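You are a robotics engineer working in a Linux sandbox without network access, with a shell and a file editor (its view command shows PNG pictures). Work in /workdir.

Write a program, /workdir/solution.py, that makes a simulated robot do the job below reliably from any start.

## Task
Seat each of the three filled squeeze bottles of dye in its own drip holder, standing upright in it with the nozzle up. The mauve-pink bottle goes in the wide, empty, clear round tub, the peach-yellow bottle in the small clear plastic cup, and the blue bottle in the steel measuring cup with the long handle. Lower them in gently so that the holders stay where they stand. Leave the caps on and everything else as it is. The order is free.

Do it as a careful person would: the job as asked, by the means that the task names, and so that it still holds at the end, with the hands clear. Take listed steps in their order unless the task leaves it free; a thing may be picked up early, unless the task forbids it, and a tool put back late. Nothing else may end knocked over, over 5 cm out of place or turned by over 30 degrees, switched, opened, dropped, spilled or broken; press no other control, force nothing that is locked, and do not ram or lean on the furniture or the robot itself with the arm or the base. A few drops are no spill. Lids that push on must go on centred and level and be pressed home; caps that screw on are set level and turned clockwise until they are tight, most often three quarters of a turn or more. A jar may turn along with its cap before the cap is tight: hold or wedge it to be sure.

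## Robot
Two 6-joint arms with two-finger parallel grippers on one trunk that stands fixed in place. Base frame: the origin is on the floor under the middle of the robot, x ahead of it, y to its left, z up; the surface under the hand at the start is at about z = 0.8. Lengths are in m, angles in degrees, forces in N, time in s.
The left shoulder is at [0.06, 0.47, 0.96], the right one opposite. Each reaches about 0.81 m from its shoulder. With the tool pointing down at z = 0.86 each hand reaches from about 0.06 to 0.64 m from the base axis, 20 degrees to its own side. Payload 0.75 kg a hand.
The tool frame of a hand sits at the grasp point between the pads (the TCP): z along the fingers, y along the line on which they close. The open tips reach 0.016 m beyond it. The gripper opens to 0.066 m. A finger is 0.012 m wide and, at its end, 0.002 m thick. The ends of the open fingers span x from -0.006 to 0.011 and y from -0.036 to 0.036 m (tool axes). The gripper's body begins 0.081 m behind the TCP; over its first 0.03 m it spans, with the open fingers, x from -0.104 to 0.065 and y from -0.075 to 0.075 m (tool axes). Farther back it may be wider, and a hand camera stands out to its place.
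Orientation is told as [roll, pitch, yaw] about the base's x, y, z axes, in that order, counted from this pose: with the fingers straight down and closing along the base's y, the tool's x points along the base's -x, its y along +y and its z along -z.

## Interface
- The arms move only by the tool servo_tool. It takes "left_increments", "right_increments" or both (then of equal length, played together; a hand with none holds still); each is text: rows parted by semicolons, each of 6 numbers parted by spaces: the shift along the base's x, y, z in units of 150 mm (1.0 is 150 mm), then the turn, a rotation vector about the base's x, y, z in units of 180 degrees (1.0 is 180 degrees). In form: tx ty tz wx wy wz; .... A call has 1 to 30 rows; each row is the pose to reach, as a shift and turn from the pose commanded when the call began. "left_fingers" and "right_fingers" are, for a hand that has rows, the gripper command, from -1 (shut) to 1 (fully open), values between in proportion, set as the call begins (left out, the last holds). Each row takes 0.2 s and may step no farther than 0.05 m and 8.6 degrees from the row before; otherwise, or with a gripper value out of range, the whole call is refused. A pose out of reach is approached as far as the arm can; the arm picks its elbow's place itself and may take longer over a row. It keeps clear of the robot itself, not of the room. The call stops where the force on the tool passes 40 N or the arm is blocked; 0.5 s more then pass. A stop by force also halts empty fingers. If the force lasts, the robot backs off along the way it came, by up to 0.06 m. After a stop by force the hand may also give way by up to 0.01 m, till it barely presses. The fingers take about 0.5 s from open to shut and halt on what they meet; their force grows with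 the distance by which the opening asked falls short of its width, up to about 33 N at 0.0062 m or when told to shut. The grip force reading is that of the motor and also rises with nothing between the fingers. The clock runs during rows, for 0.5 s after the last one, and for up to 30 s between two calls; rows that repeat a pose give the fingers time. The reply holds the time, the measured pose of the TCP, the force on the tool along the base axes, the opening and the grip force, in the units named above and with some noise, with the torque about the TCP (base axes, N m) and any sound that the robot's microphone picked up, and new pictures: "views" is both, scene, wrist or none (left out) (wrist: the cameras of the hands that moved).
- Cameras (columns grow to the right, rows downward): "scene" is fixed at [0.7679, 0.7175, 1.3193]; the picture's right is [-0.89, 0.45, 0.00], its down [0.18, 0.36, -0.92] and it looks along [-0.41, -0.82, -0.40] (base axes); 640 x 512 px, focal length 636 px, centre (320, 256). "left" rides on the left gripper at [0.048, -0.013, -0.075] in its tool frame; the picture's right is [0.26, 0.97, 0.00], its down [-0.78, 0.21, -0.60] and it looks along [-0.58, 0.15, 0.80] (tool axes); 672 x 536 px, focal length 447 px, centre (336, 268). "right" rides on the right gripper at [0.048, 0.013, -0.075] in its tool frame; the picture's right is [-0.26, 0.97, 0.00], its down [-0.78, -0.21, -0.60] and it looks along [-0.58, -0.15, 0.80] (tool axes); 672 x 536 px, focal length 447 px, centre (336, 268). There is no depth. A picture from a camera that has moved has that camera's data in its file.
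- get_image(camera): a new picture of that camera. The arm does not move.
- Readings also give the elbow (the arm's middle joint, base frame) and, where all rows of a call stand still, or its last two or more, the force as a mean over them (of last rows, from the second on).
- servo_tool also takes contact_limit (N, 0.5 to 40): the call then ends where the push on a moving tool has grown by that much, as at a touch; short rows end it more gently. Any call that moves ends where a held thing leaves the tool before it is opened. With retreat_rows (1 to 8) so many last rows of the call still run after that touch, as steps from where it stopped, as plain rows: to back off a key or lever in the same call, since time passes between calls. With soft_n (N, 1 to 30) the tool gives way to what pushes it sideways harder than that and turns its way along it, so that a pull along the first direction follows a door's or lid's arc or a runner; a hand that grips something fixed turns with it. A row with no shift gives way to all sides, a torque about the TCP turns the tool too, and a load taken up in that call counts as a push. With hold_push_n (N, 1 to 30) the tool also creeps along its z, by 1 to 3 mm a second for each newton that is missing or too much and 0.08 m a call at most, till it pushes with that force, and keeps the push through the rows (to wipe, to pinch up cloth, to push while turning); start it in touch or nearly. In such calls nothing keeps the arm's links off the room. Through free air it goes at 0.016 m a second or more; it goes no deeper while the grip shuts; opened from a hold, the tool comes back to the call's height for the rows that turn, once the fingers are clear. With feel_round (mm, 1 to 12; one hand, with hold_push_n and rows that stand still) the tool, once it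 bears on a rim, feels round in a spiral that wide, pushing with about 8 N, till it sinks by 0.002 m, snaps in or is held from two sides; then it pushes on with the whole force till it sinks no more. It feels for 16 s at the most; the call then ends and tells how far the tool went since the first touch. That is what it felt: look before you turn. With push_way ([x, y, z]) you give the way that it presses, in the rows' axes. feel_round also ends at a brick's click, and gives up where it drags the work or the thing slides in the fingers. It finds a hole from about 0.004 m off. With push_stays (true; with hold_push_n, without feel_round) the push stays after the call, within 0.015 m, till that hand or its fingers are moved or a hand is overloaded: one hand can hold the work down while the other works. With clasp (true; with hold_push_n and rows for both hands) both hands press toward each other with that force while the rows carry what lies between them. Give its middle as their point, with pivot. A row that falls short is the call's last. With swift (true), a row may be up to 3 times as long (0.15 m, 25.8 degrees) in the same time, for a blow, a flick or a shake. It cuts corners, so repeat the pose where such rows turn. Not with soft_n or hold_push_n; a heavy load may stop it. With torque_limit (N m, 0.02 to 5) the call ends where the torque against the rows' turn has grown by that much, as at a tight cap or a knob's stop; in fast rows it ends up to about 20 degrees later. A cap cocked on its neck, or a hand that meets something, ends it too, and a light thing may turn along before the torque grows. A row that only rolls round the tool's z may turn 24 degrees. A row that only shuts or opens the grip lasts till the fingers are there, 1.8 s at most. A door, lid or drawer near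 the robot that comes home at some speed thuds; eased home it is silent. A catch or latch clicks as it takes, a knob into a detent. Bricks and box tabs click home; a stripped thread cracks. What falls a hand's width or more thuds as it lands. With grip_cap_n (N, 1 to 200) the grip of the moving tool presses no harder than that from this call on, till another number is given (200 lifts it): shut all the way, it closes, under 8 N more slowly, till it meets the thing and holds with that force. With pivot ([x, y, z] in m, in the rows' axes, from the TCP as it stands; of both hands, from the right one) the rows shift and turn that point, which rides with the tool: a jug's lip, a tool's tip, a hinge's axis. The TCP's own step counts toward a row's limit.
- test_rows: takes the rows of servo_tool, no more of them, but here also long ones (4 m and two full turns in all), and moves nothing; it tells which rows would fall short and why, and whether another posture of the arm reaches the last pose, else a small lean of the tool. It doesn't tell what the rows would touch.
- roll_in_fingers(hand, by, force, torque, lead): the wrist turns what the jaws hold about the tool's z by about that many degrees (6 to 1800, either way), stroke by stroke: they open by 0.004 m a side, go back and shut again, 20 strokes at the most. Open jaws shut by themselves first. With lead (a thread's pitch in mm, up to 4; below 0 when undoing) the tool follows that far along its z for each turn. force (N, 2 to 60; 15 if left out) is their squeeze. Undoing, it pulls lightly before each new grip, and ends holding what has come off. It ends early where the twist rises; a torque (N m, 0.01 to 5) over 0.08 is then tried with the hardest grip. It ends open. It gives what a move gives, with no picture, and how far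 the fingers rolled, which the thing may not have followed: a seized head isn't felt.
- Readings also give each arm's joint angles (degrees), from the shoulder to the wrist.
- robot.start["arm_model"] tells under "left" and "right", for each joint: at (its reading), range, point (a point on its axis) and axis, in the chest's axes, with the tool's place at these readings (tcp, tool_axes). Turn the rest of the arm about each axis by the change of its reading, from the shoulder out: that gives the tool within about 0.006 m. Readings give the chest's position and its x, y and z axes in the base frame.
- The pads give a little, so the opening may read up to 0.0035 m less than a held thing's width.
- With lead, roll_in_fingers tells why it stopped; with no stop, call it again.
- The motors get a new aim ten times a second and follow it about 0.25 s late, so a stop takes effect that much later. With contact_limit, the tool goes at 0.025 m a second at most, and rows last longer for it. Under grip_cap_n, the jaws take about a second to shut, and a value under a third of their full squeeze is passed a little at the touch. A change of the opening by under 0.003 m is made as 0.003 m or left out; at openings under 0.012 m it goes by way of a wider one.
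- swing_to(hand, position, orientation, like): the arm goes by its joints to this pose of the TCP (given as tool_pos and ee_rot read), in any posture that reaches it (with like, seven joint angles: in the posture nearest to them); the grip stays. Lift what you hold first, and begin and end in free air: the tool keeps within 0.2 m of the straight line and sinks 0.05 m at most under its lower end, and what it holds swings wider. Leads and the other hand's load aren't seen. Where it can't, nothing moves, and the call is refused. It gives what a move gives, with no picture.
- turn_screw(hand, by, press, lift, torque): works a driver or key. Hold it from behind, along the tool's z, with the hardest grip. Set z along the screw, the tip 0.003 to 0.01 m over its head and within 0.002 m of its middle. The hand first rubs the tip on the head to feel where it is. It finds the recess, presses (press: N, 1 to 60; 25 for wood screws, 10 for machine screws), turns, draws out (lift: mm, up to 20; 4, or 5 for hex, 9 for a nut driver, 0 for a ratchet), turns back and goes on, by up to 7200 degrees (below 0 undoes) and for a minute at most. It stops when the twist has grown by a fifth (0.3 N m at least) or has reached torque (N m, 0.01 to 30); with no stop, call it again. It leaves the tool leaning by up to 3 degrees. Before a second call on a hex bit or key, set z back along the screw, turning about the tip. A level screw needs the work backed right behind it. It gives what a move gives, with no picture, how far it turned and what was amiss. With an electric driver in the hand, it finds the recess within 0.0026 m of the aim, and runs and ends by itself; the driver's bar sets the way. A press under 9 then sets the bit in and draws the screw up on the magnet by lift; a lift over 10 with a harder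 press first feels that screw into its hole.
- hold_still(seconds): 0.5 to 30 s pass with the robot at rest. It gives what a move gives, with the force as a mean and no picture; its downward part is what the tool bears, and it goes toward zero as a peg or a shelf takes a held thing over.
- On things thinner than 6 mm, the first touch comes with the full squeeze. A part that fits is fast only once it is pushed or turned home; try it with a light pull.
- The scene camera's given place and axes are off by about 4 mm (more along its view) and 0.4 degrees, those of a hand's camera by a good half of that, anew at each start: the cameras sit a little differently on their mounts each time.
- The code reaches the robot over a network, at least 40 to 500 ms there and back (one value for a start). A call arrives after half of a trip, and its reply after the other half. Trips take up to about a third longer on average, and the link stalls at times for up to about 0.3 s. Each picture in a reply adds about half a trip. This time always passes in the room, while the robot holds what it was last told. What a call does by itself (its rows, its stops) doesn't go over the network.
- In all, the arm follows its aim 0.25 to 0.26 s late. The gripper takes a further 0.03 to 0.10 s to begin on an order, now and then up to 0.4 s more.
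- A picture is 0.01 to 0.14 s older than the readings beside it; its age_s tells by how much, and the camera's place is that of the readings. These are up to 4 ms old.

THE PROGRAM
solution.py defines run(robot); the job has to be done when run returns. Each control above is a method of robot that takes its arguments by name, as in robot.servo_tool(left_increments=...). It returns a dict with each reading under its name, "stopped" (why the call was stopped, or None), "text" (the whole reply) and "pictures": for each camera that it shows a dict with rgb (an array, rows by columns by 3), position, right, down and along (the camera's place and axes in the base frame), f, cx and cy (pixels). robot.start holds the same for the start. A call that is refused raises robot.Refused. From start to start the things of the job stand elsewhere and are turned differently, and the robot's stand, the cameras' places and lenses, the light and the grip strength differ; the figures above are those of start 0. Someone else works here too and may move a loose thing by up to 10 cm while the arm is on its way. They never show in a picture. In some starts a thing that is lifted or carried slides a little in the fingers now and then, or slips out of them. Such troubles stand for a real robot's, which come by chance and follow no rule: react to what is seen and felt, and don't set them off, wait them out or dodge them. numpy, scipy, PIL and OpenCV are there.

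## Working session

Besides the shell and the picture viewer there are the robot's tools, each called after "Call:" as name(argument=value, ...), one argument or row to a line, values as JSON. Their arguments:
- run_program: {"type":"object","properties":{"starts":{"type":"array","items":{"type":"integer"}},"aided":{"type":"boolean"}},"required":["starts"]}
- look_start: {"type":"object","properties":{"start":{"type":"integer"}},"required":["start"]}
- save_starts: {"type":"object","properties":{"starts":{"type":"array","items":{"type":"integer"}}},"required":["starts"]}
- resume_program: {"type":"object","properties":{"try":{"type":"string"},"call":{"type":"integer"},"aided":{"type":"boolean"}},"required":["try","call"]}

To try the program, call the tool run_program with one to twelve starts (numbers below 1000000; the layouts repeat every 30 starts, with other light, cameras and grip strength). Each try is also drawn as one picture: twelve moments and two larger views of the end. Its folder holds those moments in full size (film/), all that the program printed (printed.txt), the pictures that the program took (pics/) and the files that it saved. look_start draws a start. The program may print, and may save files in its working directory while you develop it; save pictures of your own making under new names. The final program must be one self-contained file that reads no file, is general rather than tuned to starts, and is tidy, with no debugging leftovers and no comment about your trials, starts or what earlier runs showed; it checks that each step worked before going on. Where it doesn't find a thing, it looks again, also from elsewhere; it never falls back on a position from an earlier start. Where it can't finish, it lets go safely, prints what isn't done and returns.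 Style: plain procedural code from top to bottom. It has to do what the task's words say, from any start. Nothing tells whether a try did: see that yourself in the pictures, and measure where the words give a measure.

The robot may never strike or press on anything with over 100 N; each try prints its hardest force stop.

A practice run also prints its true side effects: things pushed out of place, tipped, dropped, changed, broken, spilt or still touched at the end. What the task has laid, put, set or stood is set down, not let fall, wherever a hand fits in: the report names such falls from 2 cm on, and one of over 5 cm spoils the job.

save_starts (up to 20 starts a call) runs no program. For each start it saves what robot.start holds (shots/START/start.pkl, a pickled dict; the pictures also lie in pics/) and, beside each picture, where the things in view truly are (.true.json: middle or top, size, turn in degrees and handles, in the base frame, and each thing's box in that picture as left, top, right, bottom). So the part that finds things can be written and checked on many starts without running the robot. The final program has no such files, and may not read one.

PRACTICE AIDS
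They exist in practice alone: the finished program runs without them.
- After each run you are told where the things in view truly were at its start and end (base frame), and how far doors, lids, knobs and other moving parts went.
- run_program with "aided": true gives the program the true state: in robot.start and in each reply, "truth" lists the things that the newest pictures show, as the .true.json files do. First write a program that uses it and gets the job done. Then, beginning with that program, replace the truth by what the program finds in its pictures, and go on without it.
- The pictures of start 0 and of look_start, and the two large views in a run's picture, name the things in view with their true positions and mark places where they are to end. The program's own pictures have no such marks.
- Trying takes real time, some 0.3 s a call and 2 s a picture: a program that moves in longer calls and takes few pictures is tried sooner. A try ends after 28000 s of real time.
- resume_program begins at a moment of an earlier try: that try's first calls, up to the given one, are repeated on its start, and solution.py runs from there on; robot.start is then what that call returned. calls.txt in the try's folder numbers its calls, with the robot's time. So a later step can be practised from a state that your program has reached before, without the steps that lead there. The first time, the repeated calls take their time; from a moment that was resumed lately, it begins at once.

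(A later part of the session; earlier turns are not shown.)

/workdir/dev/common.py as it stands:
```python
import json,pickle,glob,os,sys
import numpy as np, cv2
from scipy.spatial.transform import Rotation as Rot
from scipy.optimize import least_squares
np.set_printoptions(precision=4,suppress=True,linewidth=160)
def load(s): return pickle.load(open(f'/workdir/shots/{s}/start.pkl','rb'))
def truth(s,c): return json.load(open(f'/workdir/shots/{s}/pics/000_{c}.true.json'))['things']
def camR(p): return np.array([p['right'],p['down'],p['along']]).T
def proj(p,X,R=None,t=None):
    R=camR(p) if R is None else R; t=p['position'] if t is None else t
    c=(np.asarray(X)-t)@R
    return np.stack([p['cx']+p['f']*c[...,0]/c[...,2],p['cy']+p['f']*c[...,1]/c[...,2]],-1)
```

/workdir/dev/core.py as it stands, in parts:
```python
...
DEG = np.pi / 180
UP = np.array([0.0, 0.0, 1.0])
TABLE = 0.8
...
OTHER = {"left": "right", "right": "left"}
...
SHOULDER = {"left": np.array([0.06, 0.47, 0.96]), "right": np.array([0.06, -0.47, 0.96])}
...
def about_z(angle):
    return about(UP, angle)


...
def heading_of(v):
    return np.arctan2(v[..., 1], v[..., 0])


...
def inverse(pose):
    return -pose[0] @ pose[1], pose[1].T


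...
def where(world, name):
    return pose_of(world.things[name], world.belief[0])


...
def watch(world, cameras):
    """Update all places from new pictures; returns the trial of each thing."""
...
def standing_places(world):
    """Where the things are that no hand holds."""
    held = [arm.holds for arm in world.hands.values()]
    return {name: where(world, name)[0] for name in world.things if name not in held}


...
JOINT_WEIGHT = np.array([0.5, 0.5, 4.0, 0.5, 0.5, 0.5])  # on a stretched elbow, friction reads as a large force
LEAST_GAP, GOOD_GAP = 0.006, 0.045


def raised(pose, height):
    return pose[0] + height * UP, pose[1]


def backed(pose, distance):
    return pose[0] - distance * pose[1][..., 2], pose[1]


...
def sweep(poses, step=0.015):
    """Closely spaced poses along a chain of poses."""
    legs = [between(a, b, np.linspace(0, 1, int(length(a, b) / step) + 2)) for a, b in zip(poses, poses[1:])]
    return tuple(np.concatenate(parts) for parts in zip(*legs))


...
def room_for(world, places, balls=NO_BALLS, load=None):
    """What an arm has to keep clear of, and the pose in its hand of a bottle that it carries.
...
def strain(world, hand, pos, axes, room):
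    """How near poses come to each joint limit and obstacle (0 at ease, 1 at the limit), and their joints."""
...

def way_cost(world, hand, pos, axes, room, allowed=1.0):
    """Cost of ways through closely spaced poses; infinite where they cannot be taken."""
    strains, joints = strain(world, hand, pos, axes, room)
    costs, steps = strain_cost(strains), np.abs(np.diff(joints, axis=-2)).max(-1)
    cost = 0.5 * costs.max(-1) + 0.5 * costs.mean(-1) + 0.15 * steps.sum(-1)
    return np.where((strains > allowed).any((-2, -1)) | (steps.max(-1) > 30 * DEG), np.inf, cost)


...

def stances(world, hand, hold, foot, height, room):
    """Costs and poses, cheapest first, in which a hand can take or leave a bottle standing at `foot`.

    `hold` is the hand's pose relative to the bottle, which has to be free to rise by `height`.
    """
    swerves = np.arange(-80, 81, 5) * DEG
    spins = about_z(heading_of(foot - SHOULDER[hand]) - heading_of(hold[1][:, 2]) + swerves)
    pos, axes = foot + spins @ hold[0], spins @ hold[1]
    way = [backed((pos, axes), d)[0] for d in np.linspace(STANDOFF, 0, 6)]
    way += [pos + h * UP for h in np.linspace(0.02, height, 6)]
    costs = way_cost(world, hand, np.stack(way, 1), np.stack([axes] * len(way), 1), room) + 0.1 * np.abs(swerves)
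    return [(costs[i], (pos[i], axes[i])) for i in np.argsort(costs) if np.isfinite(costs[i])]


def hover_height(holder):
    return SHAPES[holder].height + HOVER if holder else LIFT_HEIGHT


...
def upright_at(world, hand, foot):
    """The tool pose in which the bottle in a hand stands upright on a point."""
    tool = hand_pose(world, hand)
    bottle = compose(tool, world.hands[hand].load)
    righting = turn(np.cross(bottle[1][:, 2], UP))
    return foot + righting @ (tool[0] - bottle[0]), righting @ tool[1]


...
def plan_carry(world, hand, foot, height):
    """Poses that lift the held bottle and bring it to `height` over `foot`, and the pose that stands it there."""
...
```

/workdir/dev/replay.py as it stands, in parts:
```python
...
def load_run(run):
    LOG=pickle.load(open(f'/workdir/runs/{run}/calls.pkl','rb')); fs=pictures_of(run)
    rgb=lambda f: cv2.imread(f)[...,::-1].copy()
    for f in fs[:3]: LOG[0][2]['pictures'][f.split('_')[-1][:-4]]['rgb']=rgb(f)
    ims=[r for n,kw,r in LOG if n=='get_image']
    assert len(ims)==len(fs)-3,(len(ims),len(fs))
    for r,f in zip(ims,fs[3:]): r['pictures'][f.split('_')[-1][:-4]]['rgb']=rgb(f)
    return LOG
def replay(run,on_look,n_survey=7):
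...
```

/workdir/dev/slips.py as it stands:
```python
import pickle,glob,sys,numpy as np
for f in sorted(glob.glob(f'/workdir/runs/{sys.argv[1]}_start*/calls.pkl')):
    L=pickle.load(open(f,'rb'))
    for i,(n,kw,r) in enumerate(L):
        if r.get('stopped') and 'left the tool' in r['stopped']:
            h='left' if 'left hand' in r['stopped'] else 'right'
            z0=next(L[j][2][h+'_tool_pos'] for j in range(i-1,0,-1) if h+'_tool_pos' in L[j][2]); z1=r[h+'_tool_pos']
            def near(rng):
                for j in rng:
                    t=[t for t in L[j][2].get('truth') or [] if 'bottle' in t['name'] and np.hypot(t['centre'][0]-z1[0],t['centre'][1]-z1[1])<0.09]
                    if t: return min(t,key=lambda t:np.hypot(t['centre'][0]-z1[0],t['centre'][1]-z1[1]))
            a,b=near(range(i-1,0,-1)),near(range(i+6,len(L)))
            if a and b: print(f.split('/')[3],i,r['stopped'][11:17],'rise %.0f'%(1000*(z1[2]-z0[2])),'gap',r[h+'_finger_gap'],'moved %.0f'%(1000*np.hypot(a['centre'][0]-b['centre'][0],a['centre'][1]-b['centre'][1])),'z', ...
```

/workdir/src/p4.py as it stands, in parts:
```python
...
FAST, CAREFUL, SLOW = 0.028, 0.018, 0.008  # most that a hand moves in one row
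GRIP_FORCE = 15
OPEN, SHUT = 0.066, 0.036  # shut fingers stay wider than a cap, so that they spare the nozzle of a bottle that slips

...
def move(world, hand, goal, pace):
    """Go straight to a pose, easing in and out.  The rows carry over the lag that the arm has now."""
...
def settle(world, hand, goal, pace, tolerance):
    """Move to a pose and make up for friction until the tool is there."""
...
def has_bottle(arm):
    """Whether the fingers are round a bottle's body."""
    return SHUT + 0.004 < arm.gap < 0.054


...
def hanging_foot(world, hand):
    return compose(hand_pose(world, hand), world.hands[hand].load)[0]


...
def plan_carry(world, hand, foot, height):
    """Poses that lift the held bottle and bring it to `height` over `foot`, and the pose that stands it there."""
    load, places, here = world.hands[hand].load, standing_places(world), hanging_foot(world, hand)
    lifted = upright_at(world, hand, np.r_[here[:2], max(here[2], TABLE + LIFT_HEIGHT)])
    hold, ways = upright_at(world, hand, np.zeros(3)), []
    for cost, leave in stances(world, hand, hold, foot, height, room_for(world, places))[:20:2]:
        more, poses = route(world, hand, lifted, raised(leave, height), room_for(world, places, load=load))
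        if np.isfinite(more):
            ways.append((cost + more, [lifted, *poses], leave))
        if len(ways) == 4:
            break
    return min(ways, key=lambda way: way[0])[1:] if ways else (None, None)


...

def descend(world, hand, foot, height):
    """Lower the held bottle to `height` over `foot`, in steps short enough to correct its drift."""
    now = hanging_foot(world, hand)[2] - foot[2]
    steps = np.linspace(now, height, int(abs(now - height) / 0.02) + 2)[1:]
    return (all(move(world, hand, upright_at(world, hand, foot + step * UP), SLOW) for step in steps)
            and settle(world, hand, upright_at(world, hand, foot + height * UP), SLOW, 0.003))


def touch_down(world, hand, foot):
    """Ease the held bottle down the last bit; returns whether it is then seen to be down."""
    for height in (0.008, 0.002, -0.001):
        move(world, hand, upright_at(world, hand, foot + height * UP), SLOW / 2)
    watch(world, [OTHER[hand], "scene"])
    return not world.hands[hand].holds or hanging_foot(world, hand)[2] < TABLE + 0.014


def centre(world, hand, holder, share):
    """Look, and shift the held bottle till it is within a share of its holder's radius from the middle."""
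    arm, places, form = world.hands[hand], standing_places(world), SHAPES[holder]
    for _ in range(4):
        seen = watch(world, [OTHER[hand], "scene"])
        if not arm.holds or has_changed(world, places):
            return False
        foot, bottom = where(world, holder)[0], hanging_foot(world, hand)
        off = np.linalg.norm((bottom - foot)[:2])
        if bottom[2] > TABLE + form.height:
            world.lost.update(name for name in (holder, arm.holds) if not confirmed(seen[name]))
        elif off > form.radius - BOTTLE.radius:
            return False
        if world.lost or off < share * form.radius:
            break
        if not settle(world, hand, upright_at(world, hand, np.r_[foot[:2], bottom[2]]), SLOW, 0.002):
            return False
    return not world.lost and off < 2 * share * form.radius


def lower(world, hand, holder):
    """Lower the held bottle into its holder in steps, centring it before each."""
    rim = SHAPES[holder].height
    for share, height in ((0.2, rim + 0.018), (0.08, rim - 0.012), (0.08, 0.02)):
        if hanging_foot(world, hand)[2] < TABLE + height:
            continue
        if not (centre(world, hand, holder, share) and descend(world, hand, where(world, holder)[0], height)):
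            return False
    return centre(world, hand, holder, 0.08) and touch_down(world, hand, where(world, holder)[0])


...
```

```bash
cd /workdir && python3 dev/events.py 013 | cut -c1-420; python3 dev/slips.py 013; python3 - <<'E'
import pickle,glob,numpy as np
for run in ('011','013'):
  out=[]
  for f in sorted(glob.glob(f'/workdir/runs/{run}_start*/calls.pkl'))[:4]:
    L=pickle.load(open(f,'rb'))
    for i,(n,kw,r) in enumerate(L):
        for h in ('left','right'):
            if kw.get(h+'_fingers',1)<0.5:
                q=next(x[2] for x in L[i+1:] if x[0]=='hold_still')
                out.append('%.1f/%.0f>%.1f/%.0f'%(r[h+'_finger_gap']*1000,r[h+'_finger_force'],q[h+'_finger_gap']*1000,q[h+'_finger_force']))
  print(run,' '.join(out))
E
```

```text
start33 S7 |m:L45 |y:R40 |b:L25 | off 1 tilt 1 calls 215 clock 318.4 cpu 41
start63 S7 |m:L45 !! 41 sslip carry@44 seat@44 PUTDOWN |m:L45 |y:R40 |b:L25 | off 2 tilt 1 calls 246 clock 411.3 cpu 46
start96 S7 |m:L45 |y:R45 |b:R20 carry@171 carry@171 carry@171 carry@171 carry@171 seat@171 PUTDOWN |b:R20 carry@206 carry@206 carry@206 carry@206 carry@206 seat@206 PUTDOWN |b:R20 !! 246 slip carry@249 seat@249 PUTDOWN |b:R20 | off 2 tilt 1 calls 327 clock 472.8 cpu 54
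start97 S7 |m:L45 !! 39 sslip carry@42 seat@42 PUTDOWN |m:L40 |y:R45 |b:R45 carry@217 | off 3 tilt 1 calls 264 clock 412.8 cpu 60
013_start63 41 row 9  rise 93 gap 0.0357 moved 4 z 0.885 tilt 0 at stop 0.885 0
013_start96 246 row 9  rise 68 gap 0.036 moved 5 z 0.885 tilt 0 at stop 0.885 0
013_start97 39 row 9  rise 85 gap 0.0361 moved 7 z 0.885 tilt 0 at stop 0.885 0
011 48.1/13>48.1/13 46.1/13>46.1/12 46.7/12>46.7/13 46.3/13>46.3/13 46.2/16>46.2/16 47.0/15>47.0/15 47.4/15>47.4/15 46.3/13>46.3/13 47.0/12>47.0/13 46.1/13>46.1/14 47.8/13>47.8/13 46.0/12>46.0/12 46.8/12>46.8/12
013 47.4/12>47.4/12 47.7/12>47.7/12 46.7/13>46.7/13 47.5/13>47.5/13 46.4/13>46.4/12 46.6/13>46.6/13 46.2/13>46.2/13 46.2/13>46.2/13 46.8/13>46.8/13 43.4/13>43.4/13 45.9/13>46.2/13 45.0/12>45.0/13 44.6/13>44.6/13 47.1/13>47.1/12 46.0/12>46.0/12 48.3/14>48.3/14 47.1/12>47.1/13
```

```bash
cd /workdir && grep -A70 "PLAN ('blue" runs/013_start96/diag.txt | sed -E 's/(clear|mauve|empty|yello|full ) [0-9.]+\/[0-9.]+\([-0-9,]+\) ?//g' | grep -v "carry -> False" | cut -c1-170 | head -42
```

```text
PLAN ('blue bottle', 'right', 'pitch 20', 'cost 1.24')
 look 23 call 163 t240 rs: steel 0.44/1.0(6,-2,0) blue  0.64/1.6(5,-2,0) 
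 look 24 call 168 t245 rs: steel 0.42/1.0(6,-2,0) blue  0.71/1.6(5,-1,0) 
 take -> True call 171 gaps [0.066, 0.0434]
 seat -> False call 171 gaps [0.066, 0.0434]
 look 25 call 181 t264 ls: steel 0.43/1.0(6,-2,0) blue  0.45/1.0(5,-1,-2)
    held: rel [-139.3 156.2 6.8] tilt [-1.8 -0.8] slide [-0.1 -1.5] [-0.3 -0.0 -0.4] gap 0.0434 TRUE rel [-140.9 153.6 8.0] tilt 2
 put_down -> None call 181 gaps [0.066, 0.0434]
 let_go -> None call 184 gaps [0.066, 0.0654]
 look 26 call 188 t271 rls: steel 0.42/1.0(6,-2,0) blue  0.64/1.6(6,-2,1) 
 look 27 call 193 t281 s: steel 0.45/1.0(6,-2,0) blue  0.49/1.0(6,-2,1) 
PLAN ('blue bottle', 'right', 'pitch 20', 'cost 1.33')
 look 28 call 198 t291 rs: steel 0.42/1.0(6,-2,0) blue  0.71/1.6(6,-2,1) 
 look 29 call 203 t297 rs: steel 0.44/1.0(6,-2,0) blue  0.65/1.6(6,-2,1) 
 take -> True call 206 gaps [0.066, 0.0459]
 seat -> False call 206 gaps [0.066, 0.0459]
 look 30 call 216 t315 ls: steel 0.42/1.0(6,-2,0) blue  0.45/1.0(6,-2,1)
    held: rel [-134.4 162.5 1.5] tilt [-1.0 -1.3] slide [0.1 0.5] [1.8 0.0 -21.1] gap 0.0462 TRUE rel [-134.9 160.6 0.0] tilt 2
 put_down -> None call 216 gaps [0.066, 0.0462]
 let_go -> None call 219 gaps [0.066, 0.066]
 look 31 call 223 t322 rls: steel 0.43/1.0(6,-2,0) blue  0.66/1.6(6,-1,1) 
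 look 32 call 228 t333 s: steel 0.45/1.0(6,-2,0) blue  0.46/1.0(6,-1,1) 
PLAN ('blue bottle', 'right', 'pitch 20', 'cost 1.60')
 look 33 call 233 t343 rs: steel 0.45/1.0(6,-2,0) blue  0.68/1.6(6,-1,0) 
 look 34 call 238 t349 rs: steel 0.44/1.0(6,-2,0) blue  0.70/1.6(6,-1,0) 
 take -> True call 241 gaps [0.066, 0.045]
 post_lookout -> True call 242 gaps [0.066, 0.045]
 look 35 call 245 t362 ls: steel 0.57/1.4(6,-2,0) blue  0.74/1.5(5,-2,0)
    held: rel [-134.3 163.0 0.4] tilt [-0.0 0.1] slide [0.0 0.3] [-0.2 -0.0 0.1] gap 0.0450 TRUE rel [-132.9 162.6 0.0] tilt 0
   !! call 246 stopped: stopped in row 9 (right hand): the held thing left the tool; the commanded pose is now the measured one | stopped in row 9 (right hand): the held 
 look 36 call 249 t366 ls: steel 0.58/1.4(6,-2,0) blue  0.39/1.4(5,0,0) 
 seat -> False call 249 gaps [0.066, 0.036]
 put_down -> None call 249 gaps [0.066, 0.036]
 let_go -> None call 252 gaps [0.066, 0.066]
 look 37 call 256 t373 rls: steel 0.59/1.4(6,-2,0) blue  0.95/1.9(5,0,0) 
 look 38 call 262 t389 s: steel 0.43/1.0(6,-2,0) blue  0.46/1.0(5,0,0) 
PLAN ('blue bottle', 'right', 'pitch 20', 'cost 1.61')
 look 39 call 267 t399 rs: steel 0.43/1.0(6,-2,0) blue  0.68/1.6(5,-1,0) 
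 look 40 call 272 t404 rs: steel 0.44/1.0(6,-2,0) blue  0.66/1.6(5,-1,1) 
 take -> True call 275 gaps [0.066, 0.0446]
 post_lookout -> True call 276 gaps [0.066, 0.0446]
 look 41 call 279 t416 ls: steel 0.43/1.0(6,-2,0) blue  0.87/1.9(4,-1,0)
```

```bash
cd /workdir/dev && cat > dbg1.py <<'E'
from replay import *
import core
run,call=sys.argv[1],int(sys.argv[2])
LOG=load_run(run)
orig=core.take_readings
import replay as rp
class Stop(Exception): pass
def tr(w,r):
    orig(w,r); tr.w=w
    if r is rp._LOG[call+1][2]: raise Stop
rp.take_readings=tr
rp._LOG=LOG; rp.load_run=lambda run: LOG
try: replay(run,lambda *a:None)
except Stop: pass
w=tr.w; orig(w,LOG[call][2]); w.robot=None
pickle.dump(w,open('/workdir/view/world.pkl','wb'))
E
python3 dbg1.py 013_start96 171 && python3 - <<'E'
import sys; sys.path.insert(0,'/workdir/dev')
from replay import *
w=pickle.load(open('/workdir/view/world.pkl','rb')); h='right'; arm=w.hands[h]
print(arm.holds,inverse(arm.load)[0],np.degrees(np.arcsin(inverse(arm.load)[1][2,2])),w.belief[0][arm.errors][:6]/DEG,w.belief[0][arm.errors][9:])
foot=where(w,'steel cup')[0]; hold=upright_at(w,h,np.zeros(3)); room=room_for(w,standing_places(w))
print(len(stances(w,h,hold,foot,hover_height('steel cup'),room)))
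for sw in range(-30,31,10):
    spin=about_z(heading_of(foot-SHOULDER[h])-heading_of(hold[1][:,2])+sw*DEG); p=foot+spin@hold[0],spin@hold[1]
    st,j=strain(w,h,*sweep([backed(p,.1),p,raised(p,hover_height('steel cup'))]),room); print(sw,st.max(0).round(2),j[:,2].min()/DEG)
print(plan_carry(w,h,foot,hover_height('steel cup'))[0] is not None)
E
```

```text
blue bottle [0.0023 0.     0.1168] -19.471557281976725 [-0.1833  0.2819 -0.3162  0.5996 -1.594   2.8905] [ 0.0028  0.0011 -0.005 ]
0
-30 [0.   0.   0.77 0.   0.   0.   1.03 0.   0.   0.   0.   0.   0.   0.   0.   0.   0.  ] 39.43177645860857
-20 [0.   0.   0.38 0.1  0.26 0.   1.03 0.   0.   0.   0.   0.   0.   0.   0.   0.   0.  ] 50.28957321538063
-10 [0.   0.   0.19 0.54 0.82 0.03 1.03 0.   0.   0.   0.   0.   0.   0.   0.   0.   0.  ] 55.74248865070261
0 [0.   0.   0.13 1.32 1.35 1.58 1.03 0.   0.   0.47 0.03 0.   0.   0.   0.   0.   0.  ] 57.380054766470515
10 [0.   0.   0.2  0.5  0.81 0.2  1.03 0.   0.   1.32 0.88 0.   0.   0.   0.   0.   0.  ] 55.49862027485878
20 [0.   0.   0.4  0.07 0.25 0.   1.03 0.08 0.   1.88 1.44 0.   0.   0.   0.   0.   0.  ] 49.75239284230321
30 [0.   0.   0.81 0.   0.   0.   1.03 0.37 0.   1.8  1.92 0.   0.   0.   0.   0.   0.  ] 38.36739250041537
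False
```

```bash
cd /workdir && python3 - <<'E'
s=open('src/p3.py').read()
s=s.replace("def way_cost(world, hand, pos, axes, room, allowed=1.0):","def way_cost(world, hand, pos, axes, room, allowed):")
s=s.replace("def stances(world, hand, hold, foot, height, room):","def stances(world, hand, hold, foot, height, room, allowed=1.0):")
s=s.replace("""    costs = way_cost(world, hand, np.stack(way, 1), np.stack([axes] * len(way), 1), room) + 0.1 * np.abs(swerves)
""","""    costs = way_cost(world, hand, np.stack(way, 1), np.stack([axes] * len(way), 1), room, allowed)
    costs += 0.1 * np.abs(swerves)
""")
s=s.replace("LEAST_GAP, GOOD_GAP = 0.006, 0.045\n","LEAST_GAP, GOOD_GAP = 0.006, 0.045\nLEEWAY = 1.15  # strain allowed once a bottle is held, since no grip turns out quite as planned\n")
open('src/p3.py','w').write(s)
s=open('src/p4.py').read()
s=s.replace("stances(world, hand, hold, foot, height, room_for(world, places))[:20:2]","stances(world, hand, hold, foot, height, room_for(world, places), LEEWAY)[:20:2]")
s=s.replace("OPEN, SHUT = 0.066, 0.036","OPEN, SHUT = 0.066, 0.035").replace("SHUT + 0.004 < arm.gap","SHUT + 0.003 < arm.gap")
old=s[s.index('def descend('):s.index('def centre(')]
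new='''def descend(world, hand, foot, height):
    """Lower the held bottle to `height` over `foot`, in steps short enough to correct its drift."""
    now = hanging_foot(world, hand)[2] - foot[2]
    if now < height:
        return True
    steps = np.linspace(now, height, int((now - height) / 0.02) + 2)[1:]
    return (all(move(world, hand, upright_at(world, hand, foot + step * UP), SLOW) for step in steps)
            and settle(world, hand, upright_at(world, hand, foot + height * UP), SLOW, 0.003))


def touch_down(world, hand, foot):
    """Ease the held bottle down the last bit; returns whether it is then seen to be down."""
    for height in (0.008, 0.002):
        if hanging_foot(world, hand)[2] > foot[2] + height:
            move(world, hand, upright_at(world, hand, foot + height * UP), SLOW / 2)
    for limit in (0.007, 0.014):
        move(world, hand, upright_at(world, hand, foot - 0.001 * UP), SLOW / 2)
        watch(world, [OTHER[hand], "scene"])
        if not world.hands[hand].holds or hanging_foot(world, hand)[2] < TABLE + limit:
            return True
    return False


'''
s=s.replace(old,new)
s=s.replace("""        if hanging_foot(world, hand)[2] < TABLE + height:
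            continue
""","")
open('src/p4.py','w').write(s)
E
./build.sh dev/wrap.py; awk 'length>120' dev/core.py; python3 - <<'E'
import pickle
s=pickle.load(open('/workdir/shots/0/start.pkl','rb'))
print([j['range'] for j in s['arm_model']['left']['joints']] if 'joints' in s['arm_model']['left'] else s['arm_model']['left'].keys())
E
```

```text
1328 dev/core.py
dict_keys(['at', 'range', 'point', 'axis', 'slides', 'tcp', 'tool_axes'])
```

```bash
cd /workdir && cat build.sh && wc -l src/*.py solution.py && cat src/p4.py
```

```text
#!/bin/bash
cd /workdir
python3 - "$@" <<'PY'
import sys,glob
parts=[open(f).read().strip('\n') for f in sorted(glob.glob('src/p*.py'))]
text='\n\n\n'.join(parts)+'\n'
open('dev/core.py','w').write(text)
open('solution.py','w').write(text+''.join(open(f).read() for f in sys.argv[1:]))
PY
python3 -m py_compile solution.py && wc -l dev/core.py
   195 src/p1.py
   490 src/p2.py
   248 src/p3.py
   393 src/p4.py
  1395 solution.py
  2721 total
# ---------------------------------------------------------------- moving

FAST, CAREFUL, SLOW = 0.028, 0.018, 0.008  # most that a hand moves in one row
GRIP_FORCE = 15
OPEN, SHUT = 0.066, 0.035  # shut fingers stay wider than a cap, so that they spare the nozzle of a bottle that slips


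def reading_for(world, hand, pose):
    """What the arm reads when its tool truly has a pose."""
    reading = pose
    for _ in range(3):
        true = pose_of(hand_body(world, hand, reading), world.belief[0])
        reading = reading[0] + pose[0] - true[0], pose[1] @ true[1].T @ reading[1]
    return reading


def servo(world, hand, rows, **options):
    """Play rows of shifts and turns; returns whether they ran to their end."""
    text = ";".join(" ".join(f"{value:.6f}" for value in row) for row in rows)
    try:
        reply = world.robot.servo_tool(**{hand + "_increments": text}, **options)
    except world.robot.Refused:
        return False
    take_readings(world, reply)
    return not reply["stopped"] and "out of reach" not in reply["text"]


def move(world, hand, goal, pace):
    """Go straight to a pose, easing in and out.  The rows carry over the lag that the arm has now."""
    start, end = world.hands[hand].reading, reading_for(world, hand, goal)
    count = int(np.pi / 2 * length(start, end) / pace) + 1
    pos, axes = between(start, end, (1 - np.cos(np.linspace(0, np.pi, count + 1))) / 2)
    for first in range(0, count, 30):
        rows = slice(first + 1, first + 31)
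        steps = np.c_[(pos[rows] - pos[first]) / 0.15, turn_of(axes[rows] @ axes[first].T) / np.pi]
        if not servo(world, hand, steps):
            return False
    return True


def settle(world, hand, goal, pace, tolerance):
    """Move to a pose and make up for friction until the tool is there."""
    for _ in range(6):
        if not move(world, hand, goal, pace):
            return False
        if length(hand_pose(world, hand), goal) < tolerance:
            break
    return True


def follow(world, hand, poses):
    pace = CAREFUL if world.hands[hand].holds else FAST
    return all(settle(world, hand, pose, pace, 0.012) for pose in poses)


def travel(world, hand, goal):
    """Take an empty hand to a pose, round the things and the other arm."""
    other = arm_balls(OTHER[hand], *hand_pose(world, OTHER[hand]))
    room = room_for(world, {name: where(world, name)[0] for name in world.things}, other)
    for _ in range(2):
        cost, poses = route(world, hand, hand_pose(world, hand), goal, room)
        if np.isfinite(cost) and follow(world, hand, poses):
            return True
    return False


def set_fingers(world, hand, opening):
    servo(world, hand, np.zeros((2, 6)), **{hand + "_fingers": 2 * opening / OPEN - 1}, grip_cap_n=GRIP_FORCE)


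# ---------------------------------------------------------------- the survey

# Stations of a hand: bearing inward from its shoulder, distance, height, pitch, and heading from that bearing.
PARK = 10, 0.25, 1.18, 80, 0
SURVEYS = [[(62, 0.40, 1.20, 85, -35), (45, 0.24, 1.20, 80, 5), (18, 0.25, 1.18, 80, 0)],
           [(72, 0.42, 1.14, 80, -20), (42, 0.40, 1.16, 80, 10), (28, 0.33, 1.17, 80, -10)]]
AREA = np.array([0.15, -0.62]), np.array([0.86, 0.62])
TINT = {"blue bottle": (-0.07, -0.10), "mauve bottle": (0.01, 0.03), "yellow bottle": (0.05, 0.22),
        "empty tub": (0.04, 0.06), "full tub": (0.45, 0.35)}


def station(hand, bearing, distance, height, pitch, swerve):
    inward = DEG if hand == "right" else -DEG
    pos = SHOULDER[hand] + about_z(bearing * inward) @ [distance, 0, height - SHOULDER[hand][2]]
    return pos, tool_axes((bearing + swerve) * inward, pitch * DEG)


def park(world, hand):
    goal = station(hand, *PARK)
    return length(hand_pose(world, hand), goal) < 0.06 or travel(world, hand, goal)


def name_by_colour(world, views, names):
    """Share out the names of things of one shape among those that have been found."""
    found = [name for name in names if name in world.things]
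    tints = [tint_of(world, views, name) for name in found]
    best = min(permutations(names, len(found)),
               key=lambda order: sum(np.nansum((tint - TINT[name]) ** 2) for tint, name in zip(tints, order)))
    world.things.update(zip(best, [world.things.pop(name) for name in found]))


def find_missing(world, views):
    """Search for all things not yet known.

    The first match also calibrates the cameras, so a false one spoils the rest: a poor
    result is tried again, beginning with another thing.
    """
    missing = [name for name in SHAPES if name not in world.things]
    belief, things, results = world.belief, world.things, []
    for first in [i for i in (0, 4, 2, 1) if i == 0 or i < len(missing)]:
        world.belief, world.things, trials = belief, dict(things), []
        for name in missing[first:] + missing[:first]:
            trials.append(search(world, views, name, *AREA))
            if convincing(trials[-1], 0.45):
                accept(world, name, trials[-1])
        results.append((sum(trial.value for trial in trials), world.belief, world.things))
        if all(trial.value > max(0.45, 0.27 * trial.share) for trial in trials):
            break
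    _, world.belief, world.things = max(results, key=lambda result: result[0])


def all_known(world):
    return all(bottle in world.things and holder in world.things for bottle, holder in HOLDER_OF.items())


def survey(world, views):
    """Look over the table from the stations of both hands, and from others while something is missing."""
    missing = [name for name in SHAPES if name not in world.things]
    world.floor = HIGH_FLOOR
    for stations in SURVEYS:
        for hand in SHOULDER:
            park(world, hand)
        for hand in SHOULDER:
            for place in stations:
                travel(world, hand, station(hand, *place))
                views += look(world, [hand])
        views += look(world, ["scene"])
        for name in list(world.things):
            track(world, views, name)
        find_missing(world, views)
        for form in (BOTTLE, TUB):
            name_by_colour(world, views, [name for name in missing if SHAPES[name] is form])
        if all_known(world):
            break
        views = []
    world.floor = LOW_FLOOR


# ---------------------------------------------------------------- taking and seating a bottle

def has_bottle(arm):
    """Whether the fingers are round a bottle's body."""
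    return SHUT + 0.003 < arm.gap < 0.054


def has_firm_grip(arm):
    """Whether the fingers are still well below the shoulder of the bottle that they hold."""
    return has_bottle(arm) and inverse(arm.load)[0][2] < GRIP_HEIGHT + 0.025


def has_changed(world, places):
    """Whether a thing no longer stands where it did."""
    return any(np.linalg.norm(where(world, name)[0] - foot) > 0.015 for name, foot in places.items())


def reach_round(world, plan):
    """Go in from the standoff till the open fingers are round the bottle, looking on the way."""
    hand, places = plan.hand, standing_places(world)
    for now, then in ((STANDOFF, 0.05), (0.05, 0.0)):
        seen = watch(world, [hand, "scene"])[plan.bottle]
        if not confirmed(seen):
            world.lost.add(plan.bottle)
            return False
        foot, axes = where(world, plan.bottle)
        grasp = foot + GRIP_HEIGHT * axes[:, 2], plan.take[1]
        if has_changed(world, places) or not (settle(world, hand, backed(grasp, now), SLOW, 0.006) and
                                              settle(world, hand, backed(grasp, then), SLOW, 0.003 + 0.1 * then)):
            return False
    return True


def take(world, plan):
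    """Grip a bottle by its upper body; if that fails, the open hand goes back to the standoff."""
    hand, arm = plan.hand, world.hands[plan.hand]
    if not travel(world, hand, backed(plan.take, STANDOFF)):
        return False
    if reach_round(world, plan):
        set_fingers(world, hand, SHUT)
        if has_bottle(arm):
            foot, axes = compose(inverse(hand_pose(world, hand)), where(world, plan.bottle))
            spine, across = unit(axes[:, 2] * [1, 0, 1]), np.array([0.0, 1.0, 0.0])
            arm.grip = foot * [1, 0, 1], np.c_[np.cross(across, spine), across, spine]
            arm.holds, arm.load, arm.slide = plan.bottle, arm.grip, None
            return True
        set_fingers(world, hand, OPEN)
    move(world, hand, backed(plan.take, STANDOFF), SLOW)
    return False


def hanging_foot(world, hand):
    return compose(hand_pose(world, hand), world.hands[hand].load)[0]


def hangs_over(world, hand, foot):
    return np.linalg.norm((hanging_foot(world, hand) - foot)[:2]) < 0.015


def upright_at(world, hand, foot):
    """The tool pose in which the bottle in a hand stands upright on a point."""
    tool = hand_pose(world, hand)
    bottle = compose(tool, world.hands[hand].load)
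    righting = turn(np.cross(bottle[1][:, 2], UP))
    return foot + righting @ (tool[0] - bottle[0]), righting @ tool[1]


def post_lookout(world, hand, foot, way):
    """Bring the free hand to where it sees `foot` and is clear of the way of the loaded one."""
    free, places = OTHER[hand], standing_places(world)
    centres, radii = loaded_balls(hand, *sweep(way, 0.04), world.hands[hand].load)
    room = room_for(world, places, (centres.reshape(-1, 3), np.tile(radii, len(centres))))
    hiders = [arm_balls(hand, *pose) for pose in way[-3:-1]]
    hiders += [thing_balls(BOTTLE, where(world, name)) for name in places if name in HOLDER_OF]
    for pose in lookouts(world, free, foot, [np.concatenate(parts) for parts in zip(*hiders)], room):
        if length(hand_pose(world, free), pose) < 0.001 or travel(world, free, pose):
            return True
    return park(world, free)


def plan_carry(world, hand, foot, height):
    """Poses that lift the held bottle and bring it to `height` over `foot`, and the pose that stands it there."""
    load, places, here = world.hands[hand].load, standing_places(world), hanging_foot(world, hand)
    lifted = upright_at(world, hand, np.r_[here[:2], max(here[2], TABLE + LIFT_HEIGHT)])
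    hold, ways = upright_at(world, hand, np.zeros(3)), []
    for cost, leave in stances(world, hand, hold, foot, height, room_for(world, places), LEEWAY)[:20:2]:
        more, poses = route(world, hand, lifted, raised(leave, height), room_for(world, places, load=load))
        if np.isfinite(more):
            ways.append((cost + more, [lifted, *poses], leave))
        if len(ways) == 4:
            break
    return min(ways, key=lambda way: way[0])[1:] if ways else (None, None)


def carry(world, hand, foot, height):
    """Lift the held bottle and bring it over `foot`.  Breaks off when a thing has moved or the bottle has slid."""
    arm, places = world.hands[hand], standing_places(world)
    way, leave = plan_carry(world, hand, foot, height)
    if not way or not post_lookout(world, hand, foot, [hand_pose(world, hand), *way, leave, backed(leave, STANDOFF)]):
        return False
    hold = inverse(arm.load)[0]
    for poses in (way[:1], way[1:]):
        watch(world, [OTHER[hand], "scene"])
        if not arm.holds or has_changed(world, places) or inverse(arm.load)[0][2] > hold[2] + 0.008:
            return False
        if not follow(world, hand, poses):
            watch(world, [OTHER[hand], "scene"])
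            return False
    return True


def descend(world, hand, foot, height):
    """Lower the held bottle to `height` over `foot`, in steps short enough to correct its drift."""
    now = hanging_foot(world, hand)[2] - foot[2]
    if now < height:
        return True
    steps = np.linspace(now, height, int((now - height) / 0.02) + 2)[1:]
    return (all(move(world, hand, upright_at(world, hand, foot + step * UP), SLOW) for step in steps)
            and settle(world, hand, upright_at(world, hand, foot + height * UP), SLOW, 0.003))


def touch_down(world, hand, foot):
    """Ease the held bottle down the last bit; returns whether it is then seen to be down."""
    for height in (0.008, 0.002):
        if hanging_foot(world, hand)[2] > foot[2] + height:
            move(world, hand, upright_at(world, hand, foot + height * UP), SLOW / 2)
    for limit in (0.007, 0.014):
        move(world, hand, upright_at(world, hand, foot - 0.001 * UP), SLOW / 2)
        watch(world, [OTHER[hand], "scene"])
        if not world.hands[hand].holds or hanging_foot(world, hand)[2] < TABLE + limit:
            return True
    return False


def centre(world, hand, holder, share):
    """Look, and shift the held bottle till it is within a share of its holder's radius from the middle."""
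    arm, places, form = world.hands[hand], standing_places(world), SHAPES[holder]
    for _ in range(4):
        seen = watch(world, [OTHER[hand], "scene"])
        if not arm.holds or has_changed(world, places):
            return False
        foot, bottom = where(world, holder)[0], hanging_foot(world, hand)
        off = np.linalg.norm((bottom - foot)[:2])
        if bottom[2] > TABLE + form.height:
            world.lost.update(name for name in (holder, arm.holds) if not confirmed(seen[name]))
        elif off > form.radius - BOTTLE.radius:
            return False
        if world.lost or off < share * form.radius:
            break
        if not settle(world, hand, upright_at(world, hand, np.r_[foot[:2], bottom[2]]), SLOW, 0.002):
            return False
    return not world.lost and off < 2 * share * form.radius


def lower(world, hand, holder):
    """Lower the held bottle into its holder in steps, centring it before each."""
    rim = SHAPES[holder].height
    for share, height in ((0.2, rim + 0.018), (0.08, rim - 0.012), (0.08, 0.02)):
        if not (centre(world, hand, holder, share) and descend(world, hand, where(world, holder)[0], height)):
            return False
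    return centre(world, hand, holder, 0.08) and touch_down(world, hand, where(world, holder)[0])


def seat(world, hand, holder):
    """Carry the held bottle to its holder and stand it there.

    A holder that has been moved is followed.  A bottle that has slid far is carried no farther.
    """
    arm = world.hands[hand]
    for _ in range(5):
        if not arm.holds or world.lost:
            break
        foot = where(world, holder)[0]
        if not has_firm_grip(arm):
            return hangs_over(world, hand, foot) and lower(world, hand, holder)
        if carry(world, hand, foot, hover_height(holder)) and lower(world, hand, holder):
            return True
    return False


def put_down(world, hand, spot):
    """Stand the held bottle on the table: on `spot`, or where there is room for it."""
    arm = world.hands[hand]
    for foot in [spot, spot, *free_spots(world, standing_places(world), 8)]:
        if (arm.holds and is_free(standing_places(world), foot)
                and (hangs_over(world, hand, foot) or carry(world, hand, foot, LIFT_HEIGHT))
                and descend(world, hand, foot, 0.02) and touch_down(world, hand, foot)):
            return
    if arm.holds:
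        foot = np.r_[hanging_foot(world, hand)[:2], TABLE]
        descend(world, hand, foot, 0.02)
        touch_down(world, hand, foot)


def let_go(world, hand):
    """Open the fingers and draw them back from the bottle."""
    if world.hands[hand].holds:
        release(world, hand)
    set_fingers(world, hand, OPEN)
    tool = hand_pose(world, hand)
    for distance in (0.03, STANDOFF):
        move(world, hand, backed(tool, distance), SLOW * 1.5)


def transfer(world, plan):
    """Take a bottle and leave it standing, in its holder if possible.  Things lost from sight are forgotten."""
    hand = plan.hand
    if take(world, plan):
        if not (plan.holder and seat(world, hand, plan.holder)):
            put_down(world, hand, plan.spot)
        let_go(world, hand)
        if not confirmed(watch(world, [hand, OTHER[hand], "scene"])[plan.bottle]):
            world.lost.add(plan.bottle)
    while world.lost:
        del world.things[world.lost.pop()]


def is_seated(world, bottle):
    holder = HOLDER_OF[bottle]
    if bottle not in world.things or holder not in world.things:
        return False
    return np.linalg.norm((where(world, bottle)[0] - where(world, holder)[0])[:2]) < SHAPES[holder].radius - 0.02


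def run(robot):
    world = new_world(robot)
    survey(world, make_views(world, robot.start["pictures"]))
    for _ in range(14):
        waiting = [bottle for bottle, holder in HOLDER_OF.items()
                   if bottle in world.things and holder in world.things and not is_seated(world, bottle)]
        plan = next_transfer(world, waiting) if waiting else None
        if not plan:
            break
        transfer(world, plan)
        if all_known(world):
            park(world, OTHER[plan.hand])
            park(world, plan.hand)
            watch(world, ["scene"])
        else:
            survey(world, [])
    for hand in SHOULDER:
        park(world, hand)
    for bottle, holder in HOLDER_OF.items():
        if not is_seated(world, bottle):
            print(f"Not done: the {bottle} is not in the {holder}.")
```

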